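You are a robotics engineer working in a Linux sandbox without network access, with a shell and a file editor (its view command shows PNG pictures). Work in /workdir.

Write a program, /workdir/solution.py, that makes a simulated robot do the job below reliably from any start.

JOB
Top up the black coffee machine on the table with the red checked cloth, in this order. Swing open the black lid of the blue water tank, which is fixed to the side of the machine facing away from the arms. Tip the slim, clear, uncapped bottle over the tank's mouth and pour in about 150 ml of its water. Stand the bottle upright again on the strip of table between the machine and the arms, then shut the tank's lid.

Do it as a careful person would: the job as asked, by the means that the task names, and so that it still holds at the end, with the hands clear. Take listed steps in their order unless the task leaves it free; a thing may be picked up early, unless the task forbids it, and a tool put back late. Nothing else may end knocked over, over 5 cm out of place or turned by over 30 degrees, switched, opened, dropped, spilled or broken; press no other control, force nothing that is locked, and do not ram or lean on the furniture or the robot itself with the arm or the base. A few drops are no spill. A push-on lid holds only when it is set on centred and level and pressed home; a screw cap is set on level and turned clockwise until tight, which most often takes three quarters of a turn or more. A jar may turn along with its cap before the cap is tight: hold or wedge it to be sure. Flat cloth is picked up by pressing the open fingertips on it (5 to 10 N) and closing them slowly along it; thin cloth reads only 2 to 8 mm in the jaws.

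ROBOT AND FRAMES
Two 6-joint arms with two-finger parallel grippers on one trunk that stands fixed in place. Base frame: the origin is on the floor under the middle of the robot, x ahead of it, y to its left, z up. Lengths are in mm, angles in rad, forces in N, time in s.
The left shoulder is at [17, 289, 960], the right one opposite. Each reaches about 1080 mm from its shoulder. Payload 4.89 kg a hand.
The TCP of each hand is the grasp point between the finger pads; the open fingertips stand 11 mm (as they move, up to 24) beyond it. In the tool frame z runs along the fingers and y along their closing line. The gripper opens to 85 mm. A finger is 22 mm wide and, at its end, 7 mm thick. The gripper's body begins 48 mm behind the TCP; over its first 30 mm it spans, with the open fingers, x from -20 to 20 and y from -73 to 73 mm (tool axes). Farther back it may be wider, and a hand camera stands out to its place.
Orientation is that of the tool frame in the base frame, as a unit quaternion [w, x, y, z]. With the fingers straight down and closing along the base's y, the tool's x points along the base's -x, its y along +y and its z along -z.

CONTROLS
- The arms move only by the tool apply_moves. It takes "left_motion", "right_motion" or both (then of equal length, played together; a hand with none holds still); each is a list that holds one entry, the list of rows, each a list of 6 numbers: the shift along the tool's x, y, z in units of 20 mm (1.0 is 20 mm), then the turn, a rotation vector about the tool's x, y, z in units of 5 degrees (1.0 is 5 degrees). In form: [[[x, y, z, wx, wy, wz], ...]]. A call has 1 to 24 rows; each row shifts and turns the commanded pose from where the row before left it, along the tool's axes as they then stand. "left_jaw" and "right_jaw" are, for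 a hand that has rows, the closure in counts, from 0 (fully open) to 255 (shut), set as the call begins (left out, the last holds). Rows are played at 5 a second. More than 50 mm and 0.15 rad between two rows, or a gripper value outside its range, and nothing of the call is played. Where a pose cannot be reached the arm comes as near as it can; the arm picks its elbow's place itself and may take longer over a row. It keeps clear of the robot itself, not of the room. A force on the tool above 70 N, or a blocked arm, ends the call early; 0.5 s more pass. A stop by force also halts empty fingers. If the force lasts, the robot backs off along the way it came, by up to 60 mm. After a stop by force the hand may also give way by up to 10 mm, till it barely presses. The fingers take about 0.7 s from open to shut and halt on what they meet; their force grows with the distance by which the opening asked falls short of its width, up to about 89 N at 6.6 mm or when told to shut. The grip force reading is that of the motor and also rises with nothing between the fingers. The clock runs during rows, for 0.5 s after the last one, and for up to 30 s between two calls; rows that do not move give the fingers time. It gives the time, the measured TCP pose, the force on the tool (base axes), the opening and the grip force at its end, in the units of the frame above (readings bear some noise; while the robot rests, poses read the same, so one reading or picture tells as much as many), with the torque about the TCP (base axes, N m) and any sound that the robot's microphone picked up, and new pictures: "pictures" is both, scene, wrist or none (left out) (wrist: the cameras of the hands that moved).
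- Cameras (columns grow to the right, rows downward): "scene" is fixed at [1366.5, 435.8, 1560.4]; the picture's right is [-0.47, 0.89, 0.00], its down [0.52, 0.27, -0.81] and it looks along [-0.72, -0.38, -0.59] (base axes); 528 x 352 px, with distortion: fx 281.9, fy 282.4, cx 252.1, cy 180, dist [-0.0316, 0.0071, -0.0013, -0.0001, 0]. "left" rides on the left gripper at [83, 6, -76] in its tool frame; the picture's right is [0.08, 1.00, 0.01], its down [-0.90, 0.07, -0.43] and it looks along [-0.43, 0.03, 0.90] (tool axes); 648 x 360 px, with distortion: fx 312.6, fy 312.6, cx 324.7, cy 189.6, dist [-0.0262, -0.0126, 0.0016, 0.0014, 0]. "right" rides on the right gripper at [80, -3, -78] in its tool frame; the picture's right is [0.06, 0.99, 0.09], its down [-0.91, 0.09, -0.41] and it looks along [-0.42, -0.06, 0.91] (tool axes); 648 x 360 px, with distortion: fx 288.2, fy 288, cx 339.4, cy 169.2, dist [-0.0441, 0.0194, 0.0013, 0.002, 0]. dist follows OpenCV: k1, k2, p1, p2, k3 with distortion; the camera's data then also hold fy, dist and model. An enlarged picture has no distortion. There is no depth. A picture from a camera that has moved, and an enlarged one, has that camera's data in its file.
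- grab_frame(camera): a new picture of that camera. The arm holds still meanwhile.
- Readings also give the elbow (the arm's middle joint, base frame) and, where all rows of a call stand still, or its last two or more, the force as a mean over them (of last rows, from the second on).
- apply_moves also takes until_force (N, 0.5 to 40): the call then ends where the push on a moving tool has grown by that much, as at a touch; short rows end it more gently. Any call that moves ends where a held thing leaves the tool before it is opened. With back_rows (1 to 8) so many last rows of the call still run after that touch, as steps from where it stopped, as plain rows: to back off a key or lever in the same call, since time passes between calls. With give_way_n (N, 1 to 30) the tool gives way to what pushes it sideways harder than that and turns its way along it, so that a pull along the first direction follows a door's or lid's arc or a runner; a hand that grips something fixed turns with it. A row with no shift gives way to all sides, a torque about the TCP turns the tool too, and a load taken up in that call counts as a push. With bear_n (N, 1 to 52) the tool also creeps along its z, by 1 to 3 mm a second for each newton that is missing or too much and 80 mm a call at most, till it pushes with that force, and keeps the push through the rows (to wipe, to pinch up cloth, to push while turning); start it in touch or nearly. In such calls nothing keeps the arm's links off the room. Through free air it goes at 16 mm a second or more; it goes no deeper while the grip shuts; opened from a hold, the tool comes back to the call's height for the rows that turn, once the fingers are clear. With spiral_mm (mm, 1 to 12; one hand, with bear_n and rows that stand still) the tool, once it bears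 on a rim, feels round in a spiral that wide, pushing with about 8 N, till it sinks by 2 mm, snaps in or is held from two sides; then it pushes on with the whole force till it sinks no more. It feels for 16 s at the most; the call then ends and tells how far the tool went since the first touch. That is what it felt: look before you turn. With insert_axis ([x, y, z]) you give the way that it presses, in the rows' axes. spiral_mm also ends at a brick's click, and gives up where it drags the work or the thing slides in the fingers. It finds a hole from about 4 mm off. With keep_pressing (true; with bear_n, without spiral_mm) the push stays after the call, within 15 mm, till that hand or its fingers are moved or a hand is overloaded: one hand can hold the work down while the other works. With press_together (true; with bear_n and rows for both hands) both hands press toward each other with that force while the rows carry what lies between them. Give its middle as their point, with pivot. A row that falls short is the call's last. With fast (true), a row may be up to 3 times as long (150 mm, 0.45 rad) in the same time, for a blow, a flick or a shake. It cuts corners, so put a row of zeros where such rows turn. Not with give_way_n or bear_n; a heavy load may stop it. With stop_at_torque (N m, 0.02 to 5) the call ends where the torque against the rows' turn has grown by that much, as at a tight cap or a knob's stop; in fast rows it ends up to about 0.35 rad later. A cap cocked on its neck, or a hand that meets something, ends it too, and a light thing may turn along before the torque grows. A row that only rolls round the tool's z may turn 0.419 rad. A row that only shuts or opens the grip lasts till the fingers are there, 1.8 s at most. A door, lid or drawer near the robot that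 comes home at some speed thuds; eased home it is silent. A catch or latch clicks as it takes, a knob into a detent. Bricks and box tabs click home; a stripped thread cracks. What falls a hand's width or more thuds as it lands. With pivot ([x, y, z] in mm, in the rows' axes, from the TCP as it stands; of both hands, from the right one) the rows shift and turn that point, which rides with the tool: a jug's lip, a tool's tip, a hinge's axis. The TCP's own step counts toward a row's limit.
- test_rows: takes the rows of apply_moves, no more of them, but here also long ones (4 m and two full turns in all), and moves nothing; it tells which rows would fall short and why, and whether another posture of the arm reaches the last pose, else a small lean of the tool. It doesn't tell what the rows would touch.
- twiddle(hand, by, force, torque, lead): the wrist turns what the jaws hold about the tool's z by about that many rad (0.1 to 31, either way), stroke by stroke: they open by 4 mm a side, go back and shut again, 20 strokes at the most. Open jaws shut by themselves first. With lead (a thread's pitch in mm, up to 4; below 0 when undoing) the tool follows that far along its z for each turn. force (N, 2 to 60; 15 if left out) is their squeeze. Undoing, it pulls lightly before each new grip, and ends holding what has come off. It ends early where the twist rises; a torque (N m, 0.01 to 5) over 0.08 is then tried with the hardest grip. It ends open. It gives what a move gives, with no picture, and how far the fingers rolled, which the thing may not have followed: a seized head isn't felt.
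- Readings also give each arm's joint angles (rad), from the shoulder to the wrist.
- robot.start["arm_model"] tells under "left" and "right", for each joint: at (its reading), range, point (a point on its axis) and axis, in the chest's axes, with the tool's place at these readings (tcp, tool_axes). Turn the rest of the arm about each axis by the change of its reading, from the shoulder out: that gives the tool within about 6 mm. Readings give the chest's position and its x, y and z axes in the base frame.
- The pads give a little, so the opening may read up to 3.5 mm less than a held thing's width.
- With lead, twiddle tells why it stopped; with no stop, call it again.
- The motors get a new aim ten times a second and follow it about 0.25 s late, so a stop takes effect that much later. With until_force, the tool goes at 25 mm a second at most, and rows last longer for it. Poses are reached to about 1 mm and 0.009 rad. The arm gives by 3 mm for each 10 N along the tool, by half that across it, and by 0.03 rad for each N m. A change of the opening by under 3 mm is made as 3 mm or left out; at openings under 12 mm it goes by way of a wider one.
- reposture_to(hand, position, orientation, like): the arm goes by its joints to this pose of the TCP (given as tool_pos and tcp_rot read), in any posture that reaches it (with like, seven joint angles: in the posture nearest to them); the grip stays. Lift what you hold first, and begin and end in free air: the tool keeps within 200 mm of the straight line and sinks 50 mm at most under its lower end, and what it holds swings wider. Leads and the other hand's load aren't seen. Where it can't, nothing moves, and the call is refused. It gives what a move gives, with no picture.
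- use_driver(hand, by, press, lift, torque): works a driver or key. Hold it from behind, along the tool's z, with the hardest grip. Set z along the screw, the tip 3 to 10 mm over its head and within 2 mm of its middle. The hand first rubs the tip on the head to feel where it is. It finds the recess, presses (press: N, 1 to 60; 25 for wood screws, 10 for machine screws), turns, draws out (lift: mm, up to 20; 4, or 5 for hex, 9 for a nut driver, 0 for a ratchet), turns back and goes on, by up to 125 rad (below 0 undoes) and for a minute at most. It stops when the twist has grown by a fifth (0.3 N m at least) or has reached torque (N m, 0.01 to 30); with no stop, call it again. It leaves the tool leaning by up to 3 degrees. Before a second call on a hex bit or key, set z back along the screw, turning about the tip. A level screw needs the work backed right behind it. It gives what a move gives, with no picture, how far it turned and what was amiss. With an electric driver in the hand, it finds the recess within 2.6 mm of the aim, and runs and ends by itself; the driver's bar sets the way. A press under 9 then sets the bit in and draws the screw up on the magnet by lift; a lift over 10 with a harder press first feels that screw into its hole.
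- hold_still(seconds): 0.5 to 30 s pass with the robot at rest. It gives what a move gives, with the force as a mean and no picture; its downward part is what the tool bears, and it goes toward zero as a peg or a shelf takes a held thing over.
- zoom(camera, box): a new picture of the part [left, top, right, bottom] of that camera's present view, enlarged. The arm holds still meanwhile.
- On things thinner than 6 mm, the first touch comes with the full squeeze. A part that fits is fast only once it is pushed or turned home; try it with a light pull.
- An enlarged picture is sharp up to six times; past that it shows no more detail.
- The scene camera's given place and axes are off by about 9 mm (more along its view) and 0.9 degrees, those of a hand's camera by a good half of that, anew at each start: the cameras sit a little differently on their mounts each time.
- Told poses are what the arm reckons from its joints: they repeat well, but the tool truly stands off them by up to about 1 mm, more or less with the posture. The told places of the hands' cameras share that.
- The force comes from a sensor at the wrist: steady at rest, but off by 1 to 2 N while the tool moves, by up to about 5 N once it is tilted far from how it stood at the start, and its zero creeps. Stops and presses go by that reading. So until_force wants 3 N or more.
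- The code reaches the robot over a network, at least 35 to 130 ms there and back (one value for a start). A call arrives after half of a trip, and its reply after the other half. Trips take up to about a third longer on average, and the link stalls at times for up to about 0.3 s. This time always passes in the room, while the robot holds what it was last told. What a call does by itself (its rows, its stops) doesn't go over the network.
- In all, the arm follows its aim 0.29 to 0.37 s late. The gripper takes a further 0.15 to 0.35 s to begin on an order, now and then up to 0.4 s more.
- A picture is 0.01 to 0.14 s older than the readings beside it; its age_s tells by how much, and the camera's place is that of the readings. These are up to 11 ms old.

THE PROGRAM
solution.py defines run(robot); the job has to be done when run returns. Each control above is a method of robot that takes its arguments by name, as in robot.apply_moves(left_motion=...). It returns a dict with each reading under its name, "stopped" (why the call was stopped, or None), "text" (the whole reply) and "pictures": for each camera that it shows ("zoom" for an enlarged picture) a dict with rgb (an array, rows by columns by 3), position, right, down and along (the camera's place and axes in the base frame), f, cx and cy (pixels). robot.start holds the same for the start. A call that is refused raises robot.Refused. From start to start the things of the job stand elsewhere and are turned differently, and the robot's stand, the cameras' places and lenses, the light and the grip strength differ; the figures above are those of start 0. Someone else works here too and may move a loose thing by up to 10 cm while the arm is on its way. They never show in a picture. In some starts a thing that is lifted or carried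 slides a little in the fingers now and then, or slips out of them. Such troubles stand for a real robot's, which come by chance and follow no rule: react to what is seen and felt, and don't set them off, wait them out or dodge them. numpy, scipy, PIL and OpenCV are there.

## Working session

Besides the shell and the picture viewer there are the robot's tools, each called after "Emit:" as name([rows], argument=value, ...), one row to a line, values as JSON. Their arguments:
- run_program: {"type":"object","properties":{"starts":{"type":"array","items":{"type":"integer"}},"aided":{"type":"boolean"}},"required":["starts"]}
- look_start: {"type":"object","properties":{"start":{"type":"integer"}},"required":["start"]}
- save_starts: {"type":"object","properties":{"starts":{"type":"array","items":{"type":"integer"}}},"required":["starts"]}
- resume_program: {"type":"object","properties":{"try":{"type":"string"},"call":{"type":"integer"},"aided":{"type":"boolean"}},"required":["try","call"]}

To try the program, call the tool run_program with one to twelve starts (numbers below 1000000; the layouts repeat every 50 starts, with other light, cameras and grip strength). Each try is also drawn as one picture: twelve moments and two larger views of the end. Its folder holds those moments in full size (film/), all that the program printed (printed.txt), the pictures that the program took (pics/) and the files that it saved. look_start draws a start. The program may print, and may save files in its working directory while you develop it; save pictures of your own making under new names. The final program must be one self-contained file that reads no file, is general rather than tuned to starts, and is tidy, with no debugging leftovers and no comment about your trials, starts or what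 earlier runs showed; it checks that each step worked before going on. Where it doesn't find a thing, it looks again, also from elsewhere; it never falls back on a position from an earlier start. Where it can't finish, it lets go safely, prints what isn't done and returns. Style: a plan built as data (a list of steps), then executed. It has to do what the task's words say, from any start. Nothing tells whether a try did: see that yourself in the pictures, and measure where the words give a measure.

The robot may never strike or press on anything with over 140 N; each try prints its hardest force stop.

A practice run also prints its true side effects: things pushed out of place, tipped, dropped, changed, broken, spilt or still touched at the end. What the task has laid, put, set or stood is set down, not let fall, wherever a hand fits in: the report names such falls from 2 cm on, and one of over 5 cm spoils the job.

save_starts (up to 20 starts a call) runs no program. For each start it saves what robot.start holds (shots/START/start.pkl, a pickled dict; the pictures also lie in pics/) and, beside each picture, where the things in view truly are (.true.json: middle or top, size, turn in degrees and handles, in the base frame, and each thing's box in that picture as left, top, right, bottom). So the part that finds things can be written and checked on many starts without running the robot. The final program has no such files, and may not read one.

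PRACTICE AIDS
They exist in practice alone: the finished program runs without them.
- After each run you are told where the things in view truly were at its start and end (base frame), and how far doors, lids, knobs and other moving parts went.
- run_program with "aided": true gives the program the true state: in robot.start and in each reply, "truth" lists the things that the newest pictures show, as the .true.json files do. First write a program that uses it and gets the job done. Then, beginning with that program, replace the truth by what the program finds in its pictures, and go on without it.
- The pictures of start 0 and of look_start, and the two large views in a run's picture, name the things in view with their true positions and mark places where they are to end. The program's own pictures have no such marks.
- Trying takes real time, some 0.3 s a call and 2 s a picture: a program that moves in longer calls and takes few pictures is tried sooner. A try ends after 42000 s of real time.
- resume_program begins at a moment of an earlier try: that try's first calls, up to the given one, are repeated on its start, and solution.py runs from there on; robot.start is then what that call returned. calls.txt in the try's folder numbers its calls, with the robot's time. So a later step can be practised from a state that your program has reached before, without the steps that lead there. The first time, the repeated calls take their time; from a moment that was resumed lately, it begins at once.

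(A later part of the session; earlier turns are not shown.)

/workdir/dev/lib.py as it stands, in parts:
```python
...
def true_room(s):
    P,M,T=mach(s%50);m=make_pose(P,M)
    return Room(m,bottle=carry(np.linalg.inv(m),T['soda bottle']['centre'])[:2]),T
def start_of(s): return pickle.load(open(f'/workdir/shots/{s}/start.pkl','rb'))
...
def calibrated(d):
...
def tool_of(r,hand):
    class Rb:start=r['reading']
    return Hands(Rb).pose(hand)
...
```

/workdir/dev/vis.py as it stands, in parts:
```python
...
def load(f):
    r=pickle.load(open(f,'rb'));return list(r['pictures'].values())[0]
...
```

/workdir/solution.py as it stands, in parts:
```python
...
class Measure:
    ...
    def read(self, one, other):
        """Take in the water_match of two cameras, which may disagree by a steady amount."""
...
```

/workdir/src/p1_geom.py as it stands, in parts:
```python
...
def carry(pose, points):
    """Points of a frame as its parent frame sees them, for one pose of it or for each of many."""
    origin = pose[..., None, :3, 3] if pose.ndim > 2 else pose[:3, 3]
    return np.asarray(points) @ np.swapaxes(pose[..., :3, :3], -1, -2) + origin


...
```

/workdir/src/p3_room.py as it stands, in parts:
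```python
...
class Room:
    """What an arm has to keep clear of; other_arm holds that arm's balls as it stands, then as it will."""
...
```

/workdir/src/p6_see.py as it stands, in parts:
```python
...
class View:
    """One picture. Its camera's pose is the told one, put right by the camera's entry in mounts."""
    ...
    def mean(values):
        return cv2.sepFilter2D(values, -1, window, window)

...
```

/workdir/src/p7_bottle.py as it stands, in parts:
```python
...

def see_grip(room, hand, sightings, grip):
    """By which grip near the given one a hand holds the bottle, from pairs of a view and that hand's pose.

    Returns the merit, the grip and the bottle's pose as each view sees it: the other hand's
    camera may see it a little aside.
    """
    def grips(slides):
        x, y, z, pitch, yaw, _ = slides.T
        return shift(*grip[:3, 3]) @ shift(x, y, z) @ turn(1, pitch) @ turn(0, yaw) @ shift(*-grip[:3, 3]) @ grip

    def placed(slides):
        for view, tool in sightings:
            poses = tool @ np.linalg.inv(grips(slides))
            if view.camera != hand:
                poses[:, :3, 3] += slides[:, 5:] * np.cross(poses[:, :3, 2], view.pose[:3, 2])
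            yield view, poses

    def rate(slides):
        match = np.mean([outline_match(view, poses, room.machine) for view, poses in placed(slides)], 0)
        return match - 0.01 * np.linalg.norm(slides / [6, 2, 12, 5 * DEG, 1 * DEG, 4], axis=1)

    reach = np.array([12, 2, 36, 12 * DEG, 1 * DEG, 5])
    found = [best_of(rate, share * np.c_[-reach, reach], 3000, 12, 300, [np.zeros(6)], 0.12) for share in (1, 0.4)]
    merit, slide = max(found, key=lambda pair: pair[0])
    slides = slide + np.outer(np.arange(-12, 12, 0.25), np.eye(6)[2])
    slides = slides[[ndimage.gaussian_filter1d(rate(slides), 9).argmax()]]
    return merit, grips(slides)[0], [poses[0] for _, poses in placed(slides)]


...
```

View /tmp/a1.png

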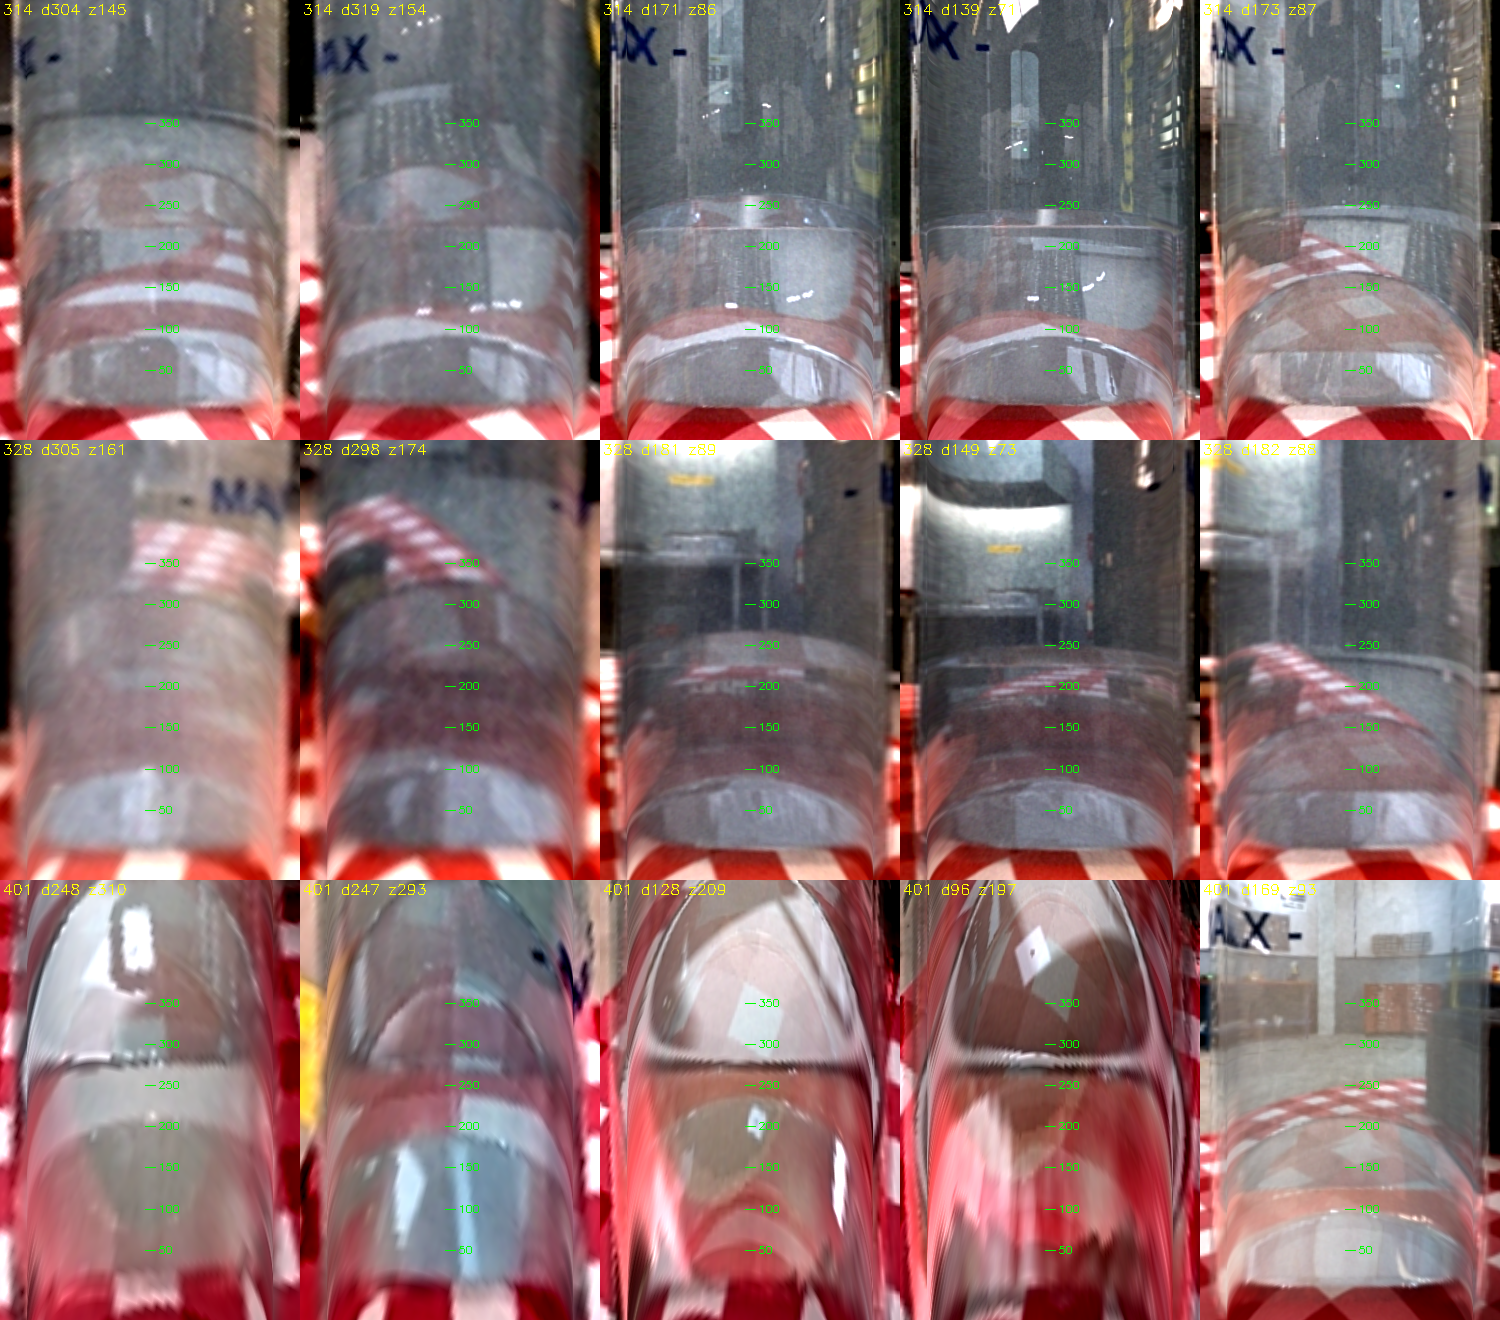

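View /tmp/a2.png

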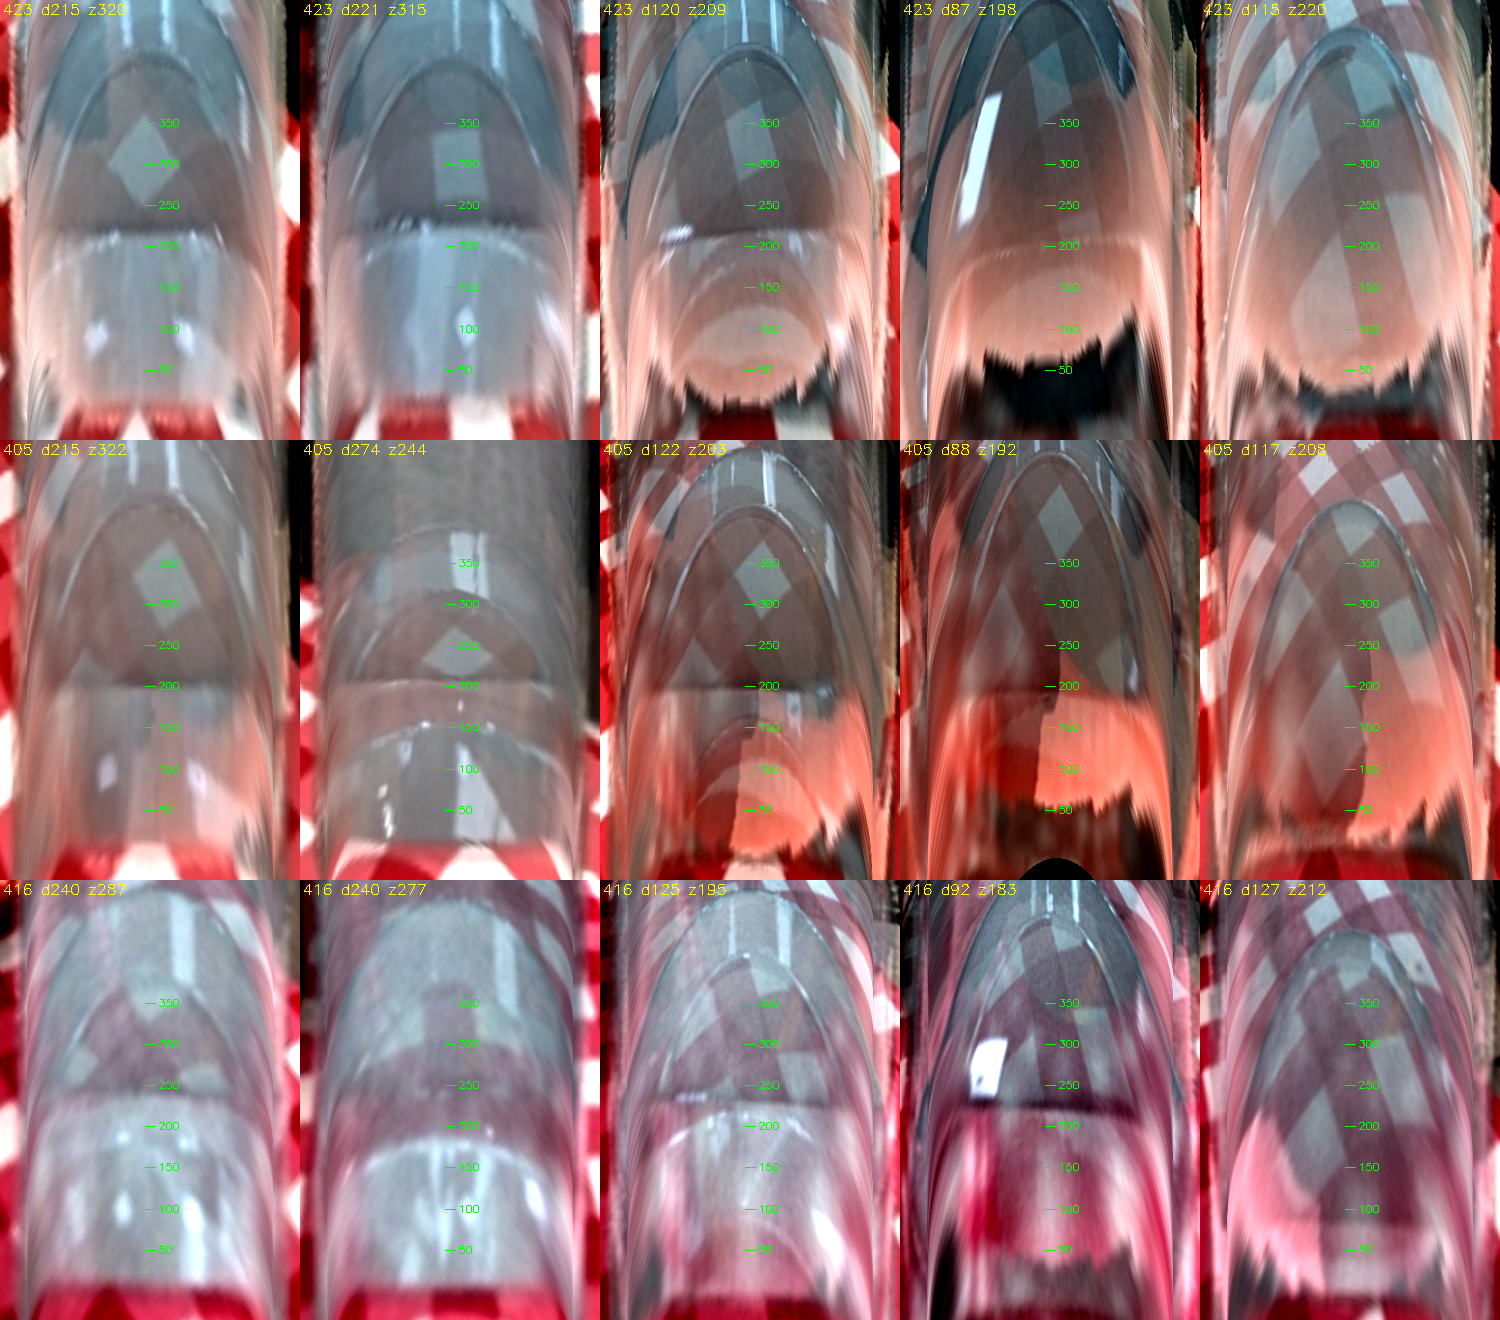

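```bash
cd /workdir/dev && export OMP_NUM_THREADS=1 OPENBLAS_NUM_THREADS=1 && (python g2.py 025_start{314,328,420,425,401,413} &  python g2.py 025_start{422,426,416,411,405,423}; wait); cat ../runs/025_start413/log.txt | cut -c1-200; ls ../runs/025_start413 ../runs/025_start413/pics | head -150 | tr '\n' ' '
```

```text
314 b -3 =156 me0.27 S223( 4) | 222 m14 | 150 m10 |  89 m11 |  67 m 9 S 80( 8)
422 b-10 =147 me0.41 S251(11) | 254 m16 | 196 m14 | 136 m12 | 108 m12 S116(13)
328 b -5 =150 me0.30 S225( 8) | 229 m16 | 159 m12 |  97 m15 |  79 m12 S 75( 8)
426 b -8 =150 me0.41 S225(14) | 227 m17 | 160 m10 |  98 m 8 |  76 m 8 S 50(20)
420 b  1 =149 me0.41 S231(12) | 229 m20 | 148 m 9 |  92 m 9 |  79 m10 S 82(11)
416 b -1 =143 me0.30 S244(10) | 247 m22 | 161 m10 | 110 m 4 | 111 m25 | 103 m16 S103( 7)
425 b  0 =154 me0.38 S210( 9) | 222 m21 | 147 m17 |  88 m18 |  68 m15 S 61( 7)
411 b -6 =149 me0.29 S235(12) | 227 m27 | 154 m21 |  93 m14 |  79 m15 S107(18)
401 b -2 =153 me0.37 S276(15) | 276 m20 | 212 m11 | 152 m20 | 124 m18 S123(11)
405 b -8 =149 me0.32 S205(11) | 199 m18 | 121 m14 |  77 m 4 |  52 m 7 S 61(13)
413 b -4 =156 me0.28 S233(11) | 223 m18 | 234 m25 | 176 m10 | 114 m10 |  78 m 9 S 70(12)
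423 b  0 =151 me0.32 S229(15) | 229 m17 | 167 m10 | 101 m10 |  80 m 8 S 50(15)
fit 3 0.09 [ 1.95 -1.39 -4.77]
fit 7 0.22 [-0.44 -0.9  -0.59]
fit 11 0.40 [-1.18  0.05 -1.21]
10 survey [0.3  0.15 0.36 0.41 0.32 0.51 0.34 0.46] [-191.93 -337.63] err [-0.69 -0.54] 
-- find the machine and the bottle True 167 80.9
   stop 149.9 stopped in row 17 (right hand): the force on the tool changed by as much as was asked; the commanded pose now lies on the row's line, as far along as the tool got
-- open the tank's lid True 131 161.4
leg left [ 0.95  0.   -0.33 75.  ] [ 205. -339.] None
leg right [-0.91  0.   -0.42 90.  ] [ -70. -317.] [-0.94 -1.   -1.78  0.  ]
11 find_bottle [0.58] [-191.81 -338.58] err [-0.57 -1.49] 
12 find_bottle [0.58 0.41] [-191.63 -338.52] err [-0.39 -1.43] 
13 sees_bottle [0.46] [-193.59 -340.17] err [-2.35 -3.08] 
14 sees_bottle [0.5] [-194.21 -340.72] err [-2.97 -3.63] 
empty [-3.53  0.   -0.49]
jaw 77.2 63.9 [-4.39  0.11 -0.43]
lifted [-3.28 -0.39 -4.8 ]
   stop 221.9 stopped in row 7 (left hand): the force on the tool changed by as much as was asked; the commanded pose now lies on the row's line, as far along as the tool got
resting [-3.05 -0.02 -2.25]
jaw 85.3 0.0 [-2.99 -0.1   0.45]
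15 sees_bottle [0.43] [ 202.86 -339.89] err [-2.68 -0.01] 
16 find_bottle [0.59] [ 206.41 -340.58] err [ 0.87 -0.7 ] 
17 find_bottle [0.59 0.58] [ 206.33 -340.46] err [ 0.8  -0.58] 
18 sees_bottle [0.54] [ 204.96 -340.85] err [-0.58 -0.97] 
19 sees_bottle [0.48] [ 204.99 -340.84] err [-0.54 -0.96] 
empty [-0.98 -2.43  3.24]
jaw 77.5 69.7 [-2.48 -3.    3.63]
lifted [-1.9  -0.23 -2.88]
-- pick up the bottle True 269 274.1
25 grip 0.33 slide [-33.39  -1.31 -16.73  -0.22   2.04   0.49] err [-6.22 -0.96 -5.92  0.1 ] first [ -3.89   0.02 -43.42   1.26] 75.9
WATER [214. 227.] [0.13 0.13] left 223.0 poured 0.0 tilt 0.0 extra 0.0
   stop 367.0 stopped in row 5 (right hand): the force on the tool changed by as much as was asked; the commanded pose now lies on the row's line, as far along as the tool got
resting [ 0.47 -0.21 -1.39]
jaw 85.3 0.3 [ 0.44 -0.18  1.34]
26 sees_bottle [0.39] [ -67.25 -319.99] err [ 5.45 -2.21] 
leg right [-0.91  0.   -0.42 90.  ] [ -70.33 -317.46] [-1.19  0.75 -1.77  0.82]
27 find_bottle [0.56] [ -70.28 -317.  ] err [2.42 0.78] 
28 find_bottle [0.52 0.46] [ -70.67 -318.32] err [ 2.03 -0.54] 
29 sees_bottle [0.5] [ -71.66 -316.25] err [1.04 1.53] 
30 sees_bottle [0.44] [ -71.14 -316.93] err [1.56 0.85] 
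empty [-1.06 -0.22  1.44]
jaw 75.9 67.1 [-1.14 -0.1   1.96]
lifted [ 0.17 -0.21 -2.15]
36 grip 0.32 slide [-10.56   0.66  -3.04  -0.24   4.98   0.58] err [ 2.73  0.32 -1.5  -1.24] first [  1.43  -0.38 -12.24  -0.03] 75.9
WATER [235. 248.] [0.12 0.1 ] left 233.0 poured 0.0 tilt 0.0 extra 0.0
42 grip 0.28 slide [-10.73  -0.32  -5.6   -0.27   4.75   0.63] err [ 0.44  0.1  -0.3  -0.93] first [  1.38   0.36 -12.29   0.07] 75.9
WATER [177. 182.] [0.16 0.04] left 179.0 poured 55.0 tilt 91.6 extra 0.0
48 grip 0.28 slide [-10.82  -0.6   -6.43  -0.2    5.1    0.5 ] err [-0.28 -0.8  -0.09 -0.79] first [  1.42  -0.24 -12.51   0.1 ] 75.9
WATER [114. 122.] [0.14 0.04] left 118.0 poured 116.0 tilt 94.8 extra 0.4
54 grip 0.28 slide [-10.71  -0.9   -5.85  -0.02   4.14   0.15] err [ 0.02 -0.98  0.03 -0.46] first [  1.13  -0.1  -12.07  -0.06] 75.9
WATER [82. 85.] [0.18 0.03] left 84.0 poured 150.0 tilt 97.5 extra 0.3
-- pour 150 ml into the tank True 2012 557.4
   stop 606.4 stopped in row 6 (right hand): the force on the tool changed by as much as was asked; the commanded pose now lies on the row's line, as far along as the tool got
resting [0.17 0.73 1.63]
jaw 85.3 0.0 [ 0.06 -0.15  0.75]
55 sees_bottle [0.42] [ -70.19 -314.33] err [ 3.11 -1.51] 
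-- stand the bottle on the strip True 116 614.9
   heard 656.9 heard: click
-- shut the tank's lid True 81 660.1
-- move the hands clear True 7 664.2
../runs/025_start413: 000_look_around_scene.pkl 001_look_around_left.pkl 002_look_around_right.pkl 003_survey_left.pkl 004_survey_left.pkl 005_survey_left.pkl 006_survey_left.pkl 007_survey_right.pkl 008_survey_right.pkl 009_survey_right.pkl 010_survey_right.pkl 011_find_bottle_left.pkl 012_find_bottle_left.pkl 013_sees_bottle_left.pkl 014_sees_bottle_left.pkl 015_sees_bottle_left.pkl 016_find_bottle_right.pkl 017_find_bottle_right.pkl 018_sees_bottle_right.pkl 019_sees_bottle_right.pkl 020_gauge_right.pkl 021_gauge_left.pkl 022_gauge_right.pkl 023_gauge_left.pkl 024_gauge_right.pkl 025_gauge_left.pkl 026_sees_bottle_right.pkl 027_find_bottle_right.pkl 028_find_bottle_right.pkl 029_sees_bottle_right.pkl 030_sees_bottle_right.pkl 031_gauge_right.pkl 032_gauge_left.pkl 033_gauge_right.pkl 034_gauge_left.pkl 035_gauge_right.pkl 036_gauge_left.pkl 037_gauge_right.pkl 038_gauge_left.pkl 039_gauge_right.pkl 040_gauge_left.pkl 041_gauge_right.pkl 042_gauge_left.pkl 043_gauge_right.pkl 044_gauge_left.pkl 045_gauge_right.pkl 046_gauge_left.pkl 047_gauge_right.pkl 048_gauge_left.pkl 049_gauge_right.pkl 050_gauge_left.pkl 051_gauge_right.pkl 052_gauge_left.pkl 053_gauge_right.pkl 054_gauge_left.pkl 055_sees_bottle_right.pkl cal.pk calls.txt film film.png g2.pk log.txt pics printed.txt solution.py state_open_lid.pk state_pour.pk state_shut_lid.pk state_stand_back.pk state_stand_bottle.pk state_survey.pk state_take_bottle.pk  ../runs/025_start413/pics: 000_left.json 000_left.png 000_right.json 000_right.png 000_scene.json 000_scene.png 002_left.json 002_left.png 004_right.json 004_right.png 006_scene.json 006_scene.png 008_left.json 008_left.png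 010_right.json 010_right.png 018_left.json 018_left.png 023_left.json 023_left.png 028_left.json 028_left.png 038_left.json 038_left.png 051_right.json 051_right.png 056_right.json 056_right.png 063_right.json 063_right.png 068_right.json 068_right.png 134_left.json 134_left.png 139_left.json 139_left.png 143_left.json 143_left.png 148_left.json 148_left.png 176_left.json 176_left.png 185_right.json 185_right.png 189_right.json 189_right.png 196_right.json 196_right.png 200_right.json 200_right.png 229_right.json 229_right.png 231_zoom.json 231_zoom.png 235_right.json 235_right.png 237_zoom.json 237_zoom.png 241_right.json 241_right.png 243_zoom.json 243_zoom.png 280_right.json 280_right.png 284_right.json 284_right.png 291_right.json 291_right.png 297_right.json 297_right.png 301_right.json 301_right.png 331_right.json 331_right.png 334_zoom.json 
```

```bash
cd /workdir && grep -l MOVED runs/*/log.txt; grep -h "Could not" runs/0{17,19,20,25}*/printed.txt | sort | uniq -c; cat src/p*.py > solution.py; python - <<'E'
import ast,re,collections
s=open('/workdir/solution.py').read();t=ast.parse(s)
names=collections.Counter(re.findall(r'[A-Za-z_]\w*',s))
defs=set()
for n in ast.walk(t):
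    if isinstance(n,(ast.FunctionDef,ast.ClassDef)):defs.add(n.name)
    if isinstance(n,ast.Name) and isinstance(n.ctx,ast.Store):defs.add(n.id)
    if isinstance(n,ast.arg):defs.add(n.arg)
    if isinstance(n,ast.alias):defs.add(n.asname or n.name)
print([d for d in defs if names[d]<2])
for f in ast.walk(t):
    if isinstance(f,ast.FunctionDef):
        st={n.id for n in ast.walk(f) if isinstance(n,ast.Name) and isinstance(n.ctx,ast.Store)}|{a.arg for a in f.args.args}
        ld={n.id for n in ast.walk(f) if isinstance(n,ast.Name) and isinstance(n.ctx,ast.Load)}
        if st-ld-{'_','self'}:print(f.name,st-ld)
print(max(map(len,s.split('\n'))),len(s.split('\n')))
E
```

```text
runs/019_start201/log.txt
runs/019_start228/log.txt
runs/020_start325/log.txt
runs/025_start423/log.txt
      1 Could not find the machine and the bottle: the left arm did not get through: stopped in row 15 (left hand): the arm was blocked (upper arm on something outside); the commanded pose is now the measured one.
      1 Could not find the machine and the bottle: the left arm did not get through: stopped in row 21 (left hand): the arm was blocked (forearm on something outside); the commanded pose is now the measured one.
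      1 Could not pick up the bottle: something is in the way at the bottle.
      1 Could not pick up the bottle: the bottle did not meet the table at the expected height.
      1 Could not pick up the bottle: the bottle did not stay in the hand.
      1 Could not pick up the bottle: the bottle has been moved.
      4 Could not pour 150 ml into the tank: the bottle has slid in the hand.
      1 Could not pour 150 ml into the tank: the bottle sits badly in the hand.
      9 Could not pour 150 ml into the tank: the water in the bottle does not show clearly.
      1 Could not stand the bottle on the strip: the bottle did not meet the table at the expected height.
      1 Could not stand the bottle on the strip: the bottle did not stay in the hand.
      1 Could not stand the bottle on the strip: the left hand has no room at the bottle's place.
['X', 'MOUTH_RADII', 'Y']
120 1580
```

View /workdir/runs/025_start413/film.png

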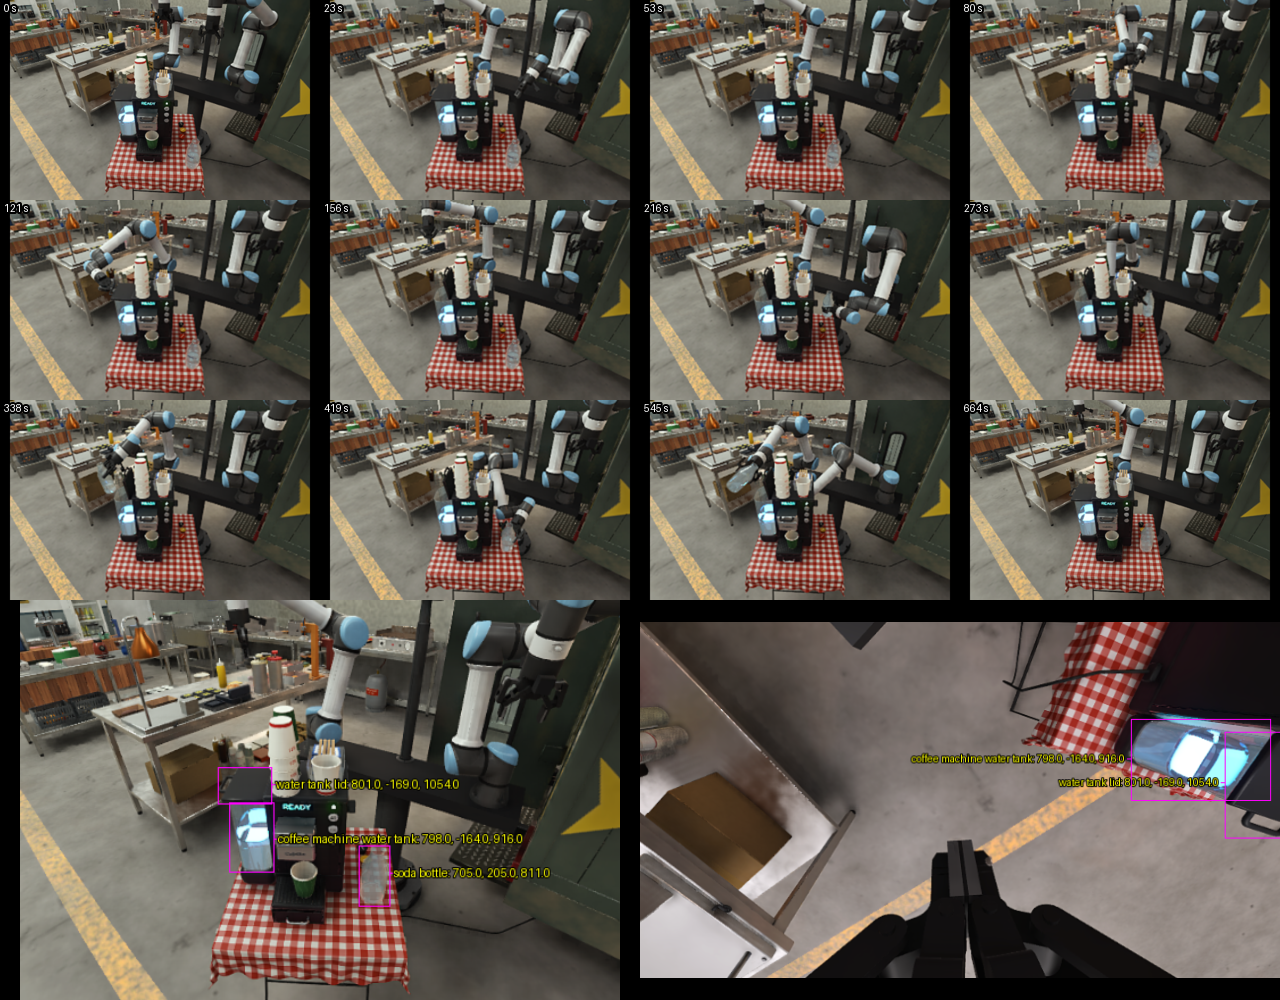

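```bash
cd /workdir && head -24 runs/025_start423/log.txt | cut -c1-170; echo; head -30 runs/019_start201/log.txt | cut -c1-170; echo; head -30 runs/019_start228/log.txt | cut -c1-170; grep -l "did not stay\|has no room\|something is in the way" runs/0{17,19,20,25}*/printed.txt
```

```text
fit 3 0.11 [-0.36 -1.31 -9.89]
fit 7 0.29 [ 2.11  1.42 -0.78]
fit 11 0.49 [2.05 0.77 0.26]
10 survey [0.36 0.37 0.31 0.47 0.49 0.42 0.43 0.48] [-141.88 -293.24] err [-1.16 -0.43] 
-- find the machine and the bottle True 188 85.7
   stop 167.3 stopped in row 16 (right hand): the force on the tool changed by as much as was asked; the commanded pose now lies on the row's line, as far along as the to
-- open the tank's lid True 162 176.2
leg left [ 0.95  0.   -0.33 75.  ] [-145. -317.] [ -1.43 -15.1    1.27   1.93]
11 find_bottle [0.6] [-143.05 -292.73] err [-2.34  0.08] 
12 find_bottle [0.59 0.51] [-142.16 -292.44] err [-1.44  0.37] 
13 sees_bottle [0.52] [-141.98 -289.71] err [-1.27  3.1 ] 
14 sees_bottle [0.55] [-142.56 -291.15] err [-1.85  1.66] 
empty [-1.92  1.59  0.39]
jaw 78.0 25.7 [-3.03  2.24  1.52]
lifted [-1.71  1.11 -3.44]
-- pick up the bottle True 86 221.1
20 grip 0.32 slide [-1.91  2.   -9.74  0.12 -3.53  0.39] err [-7.96 -2.09 -3.04  0.6 ] first [ 0.75  0.04 -4.32 -0.93] 75.9
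WATER [171. 235.] [0.08 0.2 ] left 231.0 poured 0.0 tilt 0.0 extra 0.0
26 grip 0.35 slide [ -2.71   2.81 -10.     0.11  -3.75   0.36] err [-9.04 -2.68 -4.05  0.06] first [ 0.13  0.25 -4.7  -1.62] 75.9
WATER [100. 170.] [0.05 0.21] left 166.0 poured 65.0 tilt 91.7 extra 0.0
32 grip 0.35 slide [-2.67  2.95 -9.94  0.19 -3.45  0.58] err [-9.19 -3.19 -4.35  0.47] first [ 0.03 -0.05 -5.03 -1.33] 75.9
WATER [ 97. 104.] [0.04 0.13] left 101.0 poured 130.0 tilt 95.6 extra -0.3
38 grip 0.35 slide [-3.23  2.73 -9.89  0.22 -2.63  0.63] err [-9.36 -2.58 -4.5   0.04] first [ 0.22  0.35 -4.65 -1.52] 75.9
WATER [76. 80.] [0.04 0.13] left 78.0 poured 153.0 tilt 98.4 extra -0.7

fit 3 0.10 [ 0.06  0.97 -7.1 ]
fit 7 0.17 [ 0.58  1.53 -0.26]
fit 11 0.22 [ 0.12  1.57 -0.3 ]
10 survey [0.18 0.46 0.29 0.21 0.4  0.44 0.28 0.11] [-171.44 -344.02] err [-0.47  1.54] 
-- find the machine and the bottle True 166 72.6
   stop 144.7 stopped in row 5 (right hand): the force on the tool changed by as much as was asked; the commanded pose now lies on the row's line, as far along as the too
-- open the tank's lid True 214 154.4
leg left [ -0.95   0.    -0.33 105.  ] [205.  83.] None
leg right [ -0.91   0.    -0.42 105.  ] [205.  83.] [-1.34 -0.54 -0.62  0.09]
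leg left [ -0.95   0.    -0.33 105.  ] [-195. -317.] None
11 find_bottle [0.37] [-170.49 -346.38] err [ 0.49 -0.82] 
12 find_bottle [0.35 0.44] [-173.08 -344.33] err [-2.1   1.23] 
13 sees_bottle [0.27] [-176.37 -340.02] err [-5.39  5.54] 
14 sees_bottle [0.21] [-173.75 -342.58] err [-2.77  2.98] 
empty [-0.11  1.57  1.93]
jaw 78.0 53.9 [-0.61  1.38  2.55]
lifted [-0.61  1.35 -1.59]
   stop 233.9 stopped in row 4 (left hand): the force on the tool changed by as much as was asked; the commanded pose now lies on the row's line, as far along as the tool
   stop 256.8 stopped in row 11 (left hand): the force on the tool changed by as much as was asked; the commanded pose now lies on the row's line, as far along as the too
resting [ 0.89  1.69 -2.84]
jaw 85.2 0.0 [1.11 1.92 0.61]
15 sees_bottle [0.48] [ 187.83 -129.16] err [-9.16 -5.45] MOVED [-8.02 -6.72]
16 find_bottle [0.63] [ 192.04 -130.61] err [-4.94 -6.89] MOVED [9.16 5.45]
17 find_bottle [0.61 0.66] [ 193.59 -126.83] err [-3.39 -3.11] MOVED [4.94 6.89]
leg right [ -0.95   0.    -0.33 105.  ] [ 205. -339.] [-1.42 -0.64 -1.5   0.  ]
leg left [  0.91   0.    -0.42 105.  ] [ -95. -317.] None
18 find_bottle [0.92] [ 192.53 -125.38] err [-4.45 -1.66] 
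19 find_bottle [0.89 0.9 ] [ 195.85 -124.38] err [-1.13 -0.66] 
20 sees_bottle [0.86] [ 200.49 -124.74] err [ 3.51 -1.02] 
21 sees_bottle [0.73] [ 197.67 -125.1 ] err [ 0.69 -1.38] 

fit 3 0.09 [ 3.77 -3.25  4.35]
fit 7 0.22 [ 1.3  -0.53  0.24]
fit 11 0.38 [ 1.11 -0.13  0.54]
10 survey [ 0.33  0.58  0.28  0.35  0.65  0.23 -0.35 -0.83] [-136.87 -289.15] err [ 54.7  -25.29] 
-- find the machine and the bottle True 186 77.2
   stop 153.2 stopped in row 5 (left hand): the force on the tool changed by as much as was asked; the commanded pose now lies on the row's line, as far along as the tool
-- open the tank's lid True 213 162.3
leg left [ -0.95   0.    -0.33 105.  ] [-145. -317.] [-1.62 -0.07  1.32  0.  ]
11 find_bottle [0.6] [-190.89 -263.02] err [0.67 0.84] MOVED [-54.7   25.29]
12 find_bottle [0.59 0.48] [-191.47 -264.28] err [ 0.1  -0.42] 
leg left [ -0.95   0.    -0.33 105.  ] [-195. -317.] [-1.84  0.84  1.68  0.  ]
13 find_bottle [0.66] [-189.09 -262.95] err [2.48 0.91] 
14 find_bottle [0.64 0.57] [-188.61 -263.62] err [2.96 0.24] 
15 sees_bottle [0.49] [-194.15 -264.05] err [-2.58 -0.19] 
16 sees_bottle [0.59] [-192.93 -262.92] err [-1.36  0.94] 
empty [-1.74 -0.74  0.65]
jaw 79.2 80.0 [-1.98 -0.71  1.52]
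lifted [-1.43 -1.15 -3.4 ]
-- pick up the bottle True 146 223.5
22 grip 0.15 slide [-23.76  -0.36 -11.57   0.28  -0.79  -0.81] err [-3.6  -0.77  0.28 -0.67] first [ -0.85   0.09 -25.94   0.03] 78.4
WATER [224. 229.] [0.18 0.07] left 227.0 poured 0.0 tilt 0.0 extra 0.0
28 grip 0.31 slide [-23.88   1.35  -8.95   0.33  -0.84  -0.94] err [-0.97  1.46 -1.16 -1.02] first [ -0.78   0.71 -26.63   0.21] 78.4
WATER [232. 234.] [0.17 0.07] left 229.0 poured 0.0 tilt 0.0 extra 0.0
34 grip 0.29 slide [-24.2    1.28  -8.75   0.32  -0.31  -0.93] err [-1.11  1.17 -0.07 -0.86] first [ -0.88   0.46 -25.79   0.17] 78.4
WATER [175. 172.] [0.13 0.09] left 173.0 poured 56.0 tilt 91.8 extra 0.0
40 grip 0.30 slide [-24.54   0.51  -7.03   0.2   -0.1   -0.57] err [ 0.44  0.98 -0.24 -0.54] first [ -0.96   0.82 -25.73   0.06] 78.4
WATER [106. 104.] [0.11 0.04] left 105.0 poured 123.0 tilt 95.2 extra 0.3
46 grip 0.31 slide [-24.52   0.44  -6.89   0.21   0.21  -0.6 ] err [ 0.16  0.84 -0.76 -0.07] first [ -1.18   0.78 -26.18   0.45] 78.4
WATER [75. 74.] [0.1  0.05] left 75.0 poured 153.0 tilt 98.0 extra -0.3
-- pour 150 ml into the tank True 2376 380.1
runs/017_start101/printed.txt
runs/017_start105/printed.txt
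runs/017_start125/printed.txt
```

```bash
cd /workdir && python - <<'E'
import re,glob,numpy as np
np.set_printoptions(suppress=True,precision=1,linewidth=200)
for f in sorted(glob.glob('runs/0[12]*/log.txt')):
    L=re.findall(r'grip (\S+) slide \[(.*?)\] err \[(.*?)\] first \[(.*?)\]',open(f).read())
    if L:
        E=np.array([l[2].split() for l in L],float);F=np.array([l[3].split() for l in L],float)
        pick=lambda A:A[np.abs(A).argmax(0),range(4)]
        print(f[5:17],'true slide',pick(F),'   est err',pick(E),min(l[0] for l in L))
E
```

```text
019_start201 true slide [ 1.6 -1.  -0.6 -0.3]    est err [-3.8 -0.6  3.   0.4] 0.16
019_start202 true slide [ 1.6  0.8 -4.  -4.5]    est err [-1.4 -0.6  0.6 -0.8] 0.33
019_start204 true slide [-0.8 -1.5 -0.7  0.6]    est err [-2.6 -1.8 -0.5  0.2] 0.24
019_start207 true slide [  0.9  -0.7 -23.4  -1.4]    est err [-3.5  1.7 -2.2  0.5] 0.41
019_start213 true slide [-2.4 -0.4 -5.  -0.8]    est err [-3.4 -1.6 -4.9 -0.7] 0.44
019_start216 true slide [-1.1  0.7  0.3 -0.6]    est err [-3.9 -1.5 -1.7 -0.8] 0.33
019_start217 true slide [ 1.2  0.6 -1.6 -0.5]    est err [ 1.8 -1.2 -1.5  0.6] 0.50
019_start219 true slide [-2.3  2.1 -0.6 -0.8]    est err [-3.6  1.8 -1.9 -0.9] 0.49
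019_start220 true slide [ 1.2  0.3 -1.6 -0.3]    est err [-1.1 -0.5 -2.4 -0.1] 0.15
019_start225 true slide [ -8.5   0.5 -13.2  -0.2]    est err [-3.  -0.6 -2.8  0.3] 0.42
019_start228 true slide [ -1.2   0.8 -26.6   0.5]    est err [-3.6  1.5 -1.2 -1. ] 0.15
019_start229 true slide [ 0.6 -0.6 -0.4  0.3]    est err [ 2.   0.6 -0.9  0.4] 0.42
020_start220 true slide [-0.7 -0.6 -1.6  0.3]    est err [-5.9 -2.6 -1.4  0.2] 0.29
020_start301 true slide [  5.4  -0.6 -20.3  -0.3]    est err [-2.3 -1.9 -3.7 -0.3] 0.34
020_start303 true slide [-1.2 -0.6  0.4 -0.5]    est err [-1.5 -2.4 -0.8  0.4] 0.38
020_start309 true slide [-1.4 -0.5 -1.8 -1.2]    est err [ 0.9 -0.6 -0.7 -0.6] 0.36
020_start311 true slide [ 2.2  0.6 -1.4  0.5]    est err [ 1.6  0.4  1.  -1. ] 0.41
020_start313 true slide [-0.7 -0.5 -2.7 -0.5]    est err [-3.  -0.8  2.5  0.7] 0.29
020_start314 true slide [2.2 0.7 0.2 0.5]    est err [-6.5  0.7  2.8 -0.4] 0.29
020_start319 true slide [-3.1  0.6 -1.3 -0.4]    est err [-5.1  0.9  1.3  0.3] 0.22
020_start322 true slide [ 2.3 -0.6 -0.6 -0.4]    est err [ 0.7 -2.3  1.3 -1.1] 0.46
020_start325 true slide [-2.9 -0.7 -0.9  0.4]    est err [ 1.6 -1.7  1.9 -0.9] 0.27
020_start326 true slide [ 1.2 -0.2 -2.4  0.2]    est err [ 0.6 -2.4 -1.  -0.8] 0.54
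020_start328 true slide [ 1.2  0.6 -1.6  0.7]    est err [-7.  -1.9 -2.2 -0.8] 0.33
025_start314 true slide [ 1.   0.4 -0.9  0.5]    est err [ 2.8  0.4 -1.6  0.3] 0.28
025_start328 true slide [ 2.9 -0.4 -0.9  0.3]    est err [ 2.1 -0.8 -1.6  0.3] 0.30
025_start401 true slide [ 1.6  0.7 -0.8 -0.5]    est err [ 2.4  1.2  1.4 -1.1] 0.37
025_start405 true slide [-0.9 -0.8 -2.  -0.4]    est err [-5.8 -1.8 -2.8  0.4] 0.31
025_start411 true slide [ 1.7  1.1 -0.8  0.4]    est err [-4.4 -0.9 -1.8  0.3] 0.30
025_start413 true slide [ -3.9  -0.4 -43.4   1.3]    est err [-6.2 -1.  -5.9 -1.2] 0.28
025_start416 true slide [ 2.5  0.9 -1.5  0.5]    est err [-3.4 -0.8 -2.1  0.7] 0.29
025_start420 true slide [ 1.6 -0.7 -2.7  0.4]    est err [ 3.1 -1.8 -1.7 -0.4] 0.41
025_start422 true slide [ 4.3  0.8 -0.7 -0.3]    est err [ 0.5 -1.1  1.1 -1.2] 0.41
025_start423 true slide [ 0.8  0.3 -5.  -1.6]    est err [-9.4 -3.2 -4.5  0.6] 0.32
025_start425 true slide [ 4.2  0.5 -1.5  0.3]    est err [3.8 0.6 1.7 1.5] 0.38
025_start426 true slide [ 1.8  1.4 -1.  -0.6]    est err [-0.8 -1.5  0.6 -0.7] 0.42
```

```bash
cd /workdir/dev && export OMP_NUM_THREADS=1 OPENBLAS_NUM_THREADS=1 && cat > t_prior.py <<'E'
from lib import *
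import lib,inspect
src=open('../src/p7_bottle.py').read();src=src[src.index('def see_grip'):src.index('BORE =')]
V=[('cur',src),('d3',src.replace('[6, 2, 12,','[3, 2, 12,')),('d2',src.replace('[6, 2, 12,','[2, 1.5, 12,')),
   ('sq',src.replace('4], axis=1)','4], axis=1) - 0.0006 * slides[:, 0] ** 2'))]
F={}
for k,s in V:
    g=dict(lib.__dict__);exec(s,g);F[k]=g['see_grip']
out={}
for d in sys.argv[2:]:
    d=d.split('runs/')[-1];R,m,mo=calibrated(d);G=[r for r in R if r['tag']=='gauge'][:6]
    S=[(View(r['camera'],r['picture'],mo),tool_of(r,r['hand'])) for r in G];r=G[-1];b=r['truth']['soda bottle']
    err=lambda g:carry(np.linalg.inv(S[-1][1]@np.linalg.inv(g)),b['centre'])-[0,0,97.5]
    o=[np.r_[err(r['grip0']),0]]
    for k in F:
        me,g,P=F[k](Room(m),r['hand'],S,r['grip0']);o.append(np.r_[err(g),me*100])
    out[d]=np.array(o);print(d[:3],d[-3:],' | '.join('%5.1f %4.1f %5.1f %2.0f'%tuple(x) for x in o),flush=True)
pickle.dump(out,open(sys.argv[1],'wb'))
E
(python t_prior.py /tmp/p1.pk ../runs/025_* ../runs/019_start2{01,02,04,07,13,16} > /tmp/p1.txt 2>&1 & python t_prior.py /tmp/p2.pk ../runs/020_* ../runs/019_start2{17,19,20,25,28,29} > /tmp/p2.txt 2>&1; wait); cat /tmp/p1.txt /tmp/p2.txt; python -c "
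import pickle,numpy as np
A=np.array([v for f in('/tmp/p1.pk','/tmp/p2.pk') for v in pickle.load(open(f,'rb')).values()]);print(np.sqrt((A**2).mean(0)).round(1),np.abs(A).max(0).round(1),A.min(0)[:,3])"
```

```text
025 314   0.4 -0.2  -0.6  0 |   2.1 -0.3  -1.6 30 |   1.9 -0.4  -1.4 30 |  -1.1  1.2  -0.6 30 |   2.5 -0.3  -1.6 30
025 328   2.9 -0.4  -0.7  0 |   2.1 -0.9  -1.3 32 |   2.1 -0.8  -1.6 32 |   2.8 -0.6  -1.8 31 |   2.1 -0.8  -1.3 32
025 401   1.4  0.5  -0.8  0 |   1.6  0.1   1.3 37 |   1.9  0.3   0.6 38 |   1.9  0.3   0.6 38 |   2.0  0.3   0.6 38
025 405  -0.7 -0.2  -2.0  0 |  -3.0 -0.9  -2.2 32 |  -1.7 -0.6  -1.9 32 |  -1.6 -0.6  -1.9 32 |  -2.6 -1.1  -2.4 32
025 411   1.0  1.1  -0.8  0 |  -2.8  0.4  -1.1 30 |  -2.7  0.4  -1.1 30 |   0.8  1.3  -0.3 29 |  -1.6  2.4  -1.3 29
025 413  -3.9  0.0 -43.4  0 |  -6.5 -1.0  -5.9 34 |  -5.8 -1.2  -5.9 34 |  -6.0 -1.0  -5.9 33 |  -6.2 -1.0  -5.9 33
025 416   2.5  0.6  -0.7  0 |  -1.4  0.4   0.2 31 |  -1.4  0.4   0.4 31 |  -1.4  0.4   0.6 30 |  -1.3  0.3   0.2 30
025 420   1.1 -0.7  -2.0  0 |   2.8 -1.8  -1.8 44 |   2.8 -1.9  -1.5 44 |   2.9 -1.8  -1.6 44 |   2.8 -1.8  -1.7 44
025 422   3.7  0.3  -0.4  0 |  -0.4 -0.7   0.4 41 |   0.3 -0.7   0.7 40 |  -1.4  0.5   0.4 39 |  -0.1 -0.6   0.6 39
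025 423   0.8  0.0  -4.3  0 |  -8.0 -1.7  -3.0 32 |  -4.6 -1.9  -1.7 31 |   0.9 -0.7   0.7 30 |   1.3 -2.0   0.1 31
025 425   1.6  0.4  -0.9  0 |   2.8  0.4   1.5 40 |   2.1  0.3   0.2 40 |   2.0  0.4   0.2 40 |   1.6  0.3   1.7 40
025 426   1.5  1.0  -0.3  0 |   0.7  0.4   0.3 41 |   0.0 -0.6   0.1 42 |   0.0 -0.7   0.0 41 |   0.1 -0.6   0.3 41
019 201  -0.5  0.0  -0.4  0 |   2.2 -0.7  -1.2 33 |   1.9 -0.8  -1.1 33 |   2.1 -0.6  -1.2 32 |   1.9 -0.8  -1.2 33
019 202   1.6  0.3  -0.1  0 |   1.7 -0.4  -0.5 35 |   1.7 -0.5  -0.6 35 |   1.7 -0.4  -0.4 35 |   1.7 -0.4  -0.4 36
019 204  -0.6 -1.3  -0.5  0 |  -7.0 -2.2  -2.1 30 |  -1.7 -1.2   0.6 30 |  -1.6 -1.2   0.6 29 |  -1.6 -1.2   0.6 30
019 207  -0.5 -0.1 -22.5  0 |  -1.1  1.7  -0.7 38 |  -1.2  1.7  -0.7 38 |  -1.3  1.6  -0.6 38 |  -1.2  1.7  -0.7 38
019 213  -2.4 -0.0  -5.0  0 |  -2.7 -0.7  -4.4 42 |  -2.7 -0.7  -4.4 42 |  -2.2 -0.6  -4.2 41 |  -2.9 -0.6  -4.4 42
019 216  -0.4  0.7  -0.2  0 |   1.9 -0.9   2.1 42 |   2.1 -0.9   2.3 42 |   2.1 -0.8   2.3 42 |   2.1 -0.9   2.3 42
020 220  -0.6 -0.6  -1.1  0 |   0.3 -1.1  -1.5 43 |   0.4 -1.1  -1.7 43 |   0.2 -1.1  -1.5 43 |   0.3 -1.1  -1.7 43
020 301   4.0 -0.5 -19.5  0 |  -2.0 -0.8  -5.2 30 |  -1.4 -0.8  -4.7 30 |   2.6 -1.8  -3.3 30 |   2.6 -1.8  -3.3 30
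020 303  -0.5 -0.6   0.4  0 |  -1.4 -0.6  -2.0 34 |   1.6 -0.4  -2.2 34 |  -1.2 -0.6  -2.1 34 |  -1.3 -0.6  -2.1 34
020 309  -1.2 -0.5  -0.9  0 |  -1.6 -0.2  -1.3 32 |  -1.6 -0.2  -1.3 32 |  -1.5 -0.3  -1.3 32 |  -1.5 -0.2  -1.3 32
020 311   2.1  0.5  -1.1  0 |  -1.3  0.5  -0.4 35 |   1.9  0.4   0.9 35 |   1.9  0.5   0.9 35 |   1.9  0.5   0.9 35
020 313  -0.7 -0.5  -2.1  0 |  -1.1 -0.6  -1.6 29 |  -0.8 -0.7  -1.9 29 |  -0.9 -0.7  -2.0 29 |  -1.1 -0.7  -1.7 29
020 314   1.8  0.5  -0.2  0 |   2.3  0.2   1.3 24 |   2.6  0.0   1.3 24 |   2.0 -0.1   0.7 24 |   2.5  0.1   1.5 24
020 319  -3.1 -0.0  -0.8  0 |  -1.7  0.4   0.7 22 |  -3.2  0.1   1.1 22 |  -3.0  0.1   1.1 22 |  -3.1  0.1   1.0 22
020 322   1.7  0.2  -0.5  0 |   0.8 -1.4   0.9 40 |   0.7 -1.6   0.9 40 |   0.7 -1.6   0.9 40 |   0.8 -1.3   0.9 40
020 325  -2.6 -0.7  -0.3  0 |   0.5 -1.5   0.6 27 |   0.6 -1.5   0.7 27 |   0.1 -1.4   0.5 26 |   0.6 -1.5   0.7 27
020 326   0.9 -0.1  -2.4  0 |   1.1 -1.4   0.8 47 |   1.2 -1.4   0.7 47 |   1.2 -1.5   0.9 47 |   1.2 -1.5   0.7 47
020 328   0.5  0.0  -1.2  0 |   1.3 -0.5  -1.9 30 |   1.3 -0.6  -2.0 30 |   1.4 -0.5  -1.9 30 |   1.0 -0.7  -1.9 30
019 217   0.8 -0.2  -0.4  0 |   0.4  0.2  -1.4 45 |   0.4  0.1  -1.4 45 |   0.4  0.1  -1.4 45 |   0.4  0.1  -1.4 45
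019 219  -2.3  1.5  -0.4  0 |  -1.7  1.2  -1.6 47 |  -1.8  1.7  -1.4 47 |  -2.0  1.6  -1.5 47 |  -2.0  1.6  -1.4 47
019 220   0.7  0.3  -1.6  0 |   0.8 -0.4  -3.2 31 |   0.8 -0.4  -2.8 31 |   0.8 -0.3  -2.8 31 |   0.8 -0.4  -3.0 31
019 225   1.6 -0.2  -2.5  0 |   0.2 -1.0  -1.1 42 |   0.9 -0.5  -1.1 42 |   0.9 -0.4  -1.1 42 |   0.9 -0.5  -1.1 42
019 228  -0.9  0.1 -25.9  0 |  -1.3 -1.3  -0.8 29 |  -0.6 -1.0  -0.8 29 |  -0.7 -1.0  -0.7 29 |  -0.7 -1.0  -0.8 29
019 229   0.2 -0.2   0.1  0 |   2.4  0.6   1.4 47 |   2.4  0.6   1.4 46 |   2.4  0.6   1.4 46 |   2.4  0.7   1.2 46
[[ 1.8  0.5  9.9  0. ]
 [ 2.7  1.   2.1 36.2]
 [ 2.1  0.9  2.  36.1]
 [ 1.9  0.9  1.8 35.9]
 [ 2.   1.1  1.9 36. ]] [[ 4.   1.5 43.4  0. ]
 [ 8.   2.2  5.9 47.3]
 [ 5.8  1.9  5.9 47.4]
 [ 6.   1.8  5.9 47.2]
 [ 6.2  2.4  5.9 47.5]] [ 0.         22.29890436 22.12114075 22.146359   22.08085789]
```

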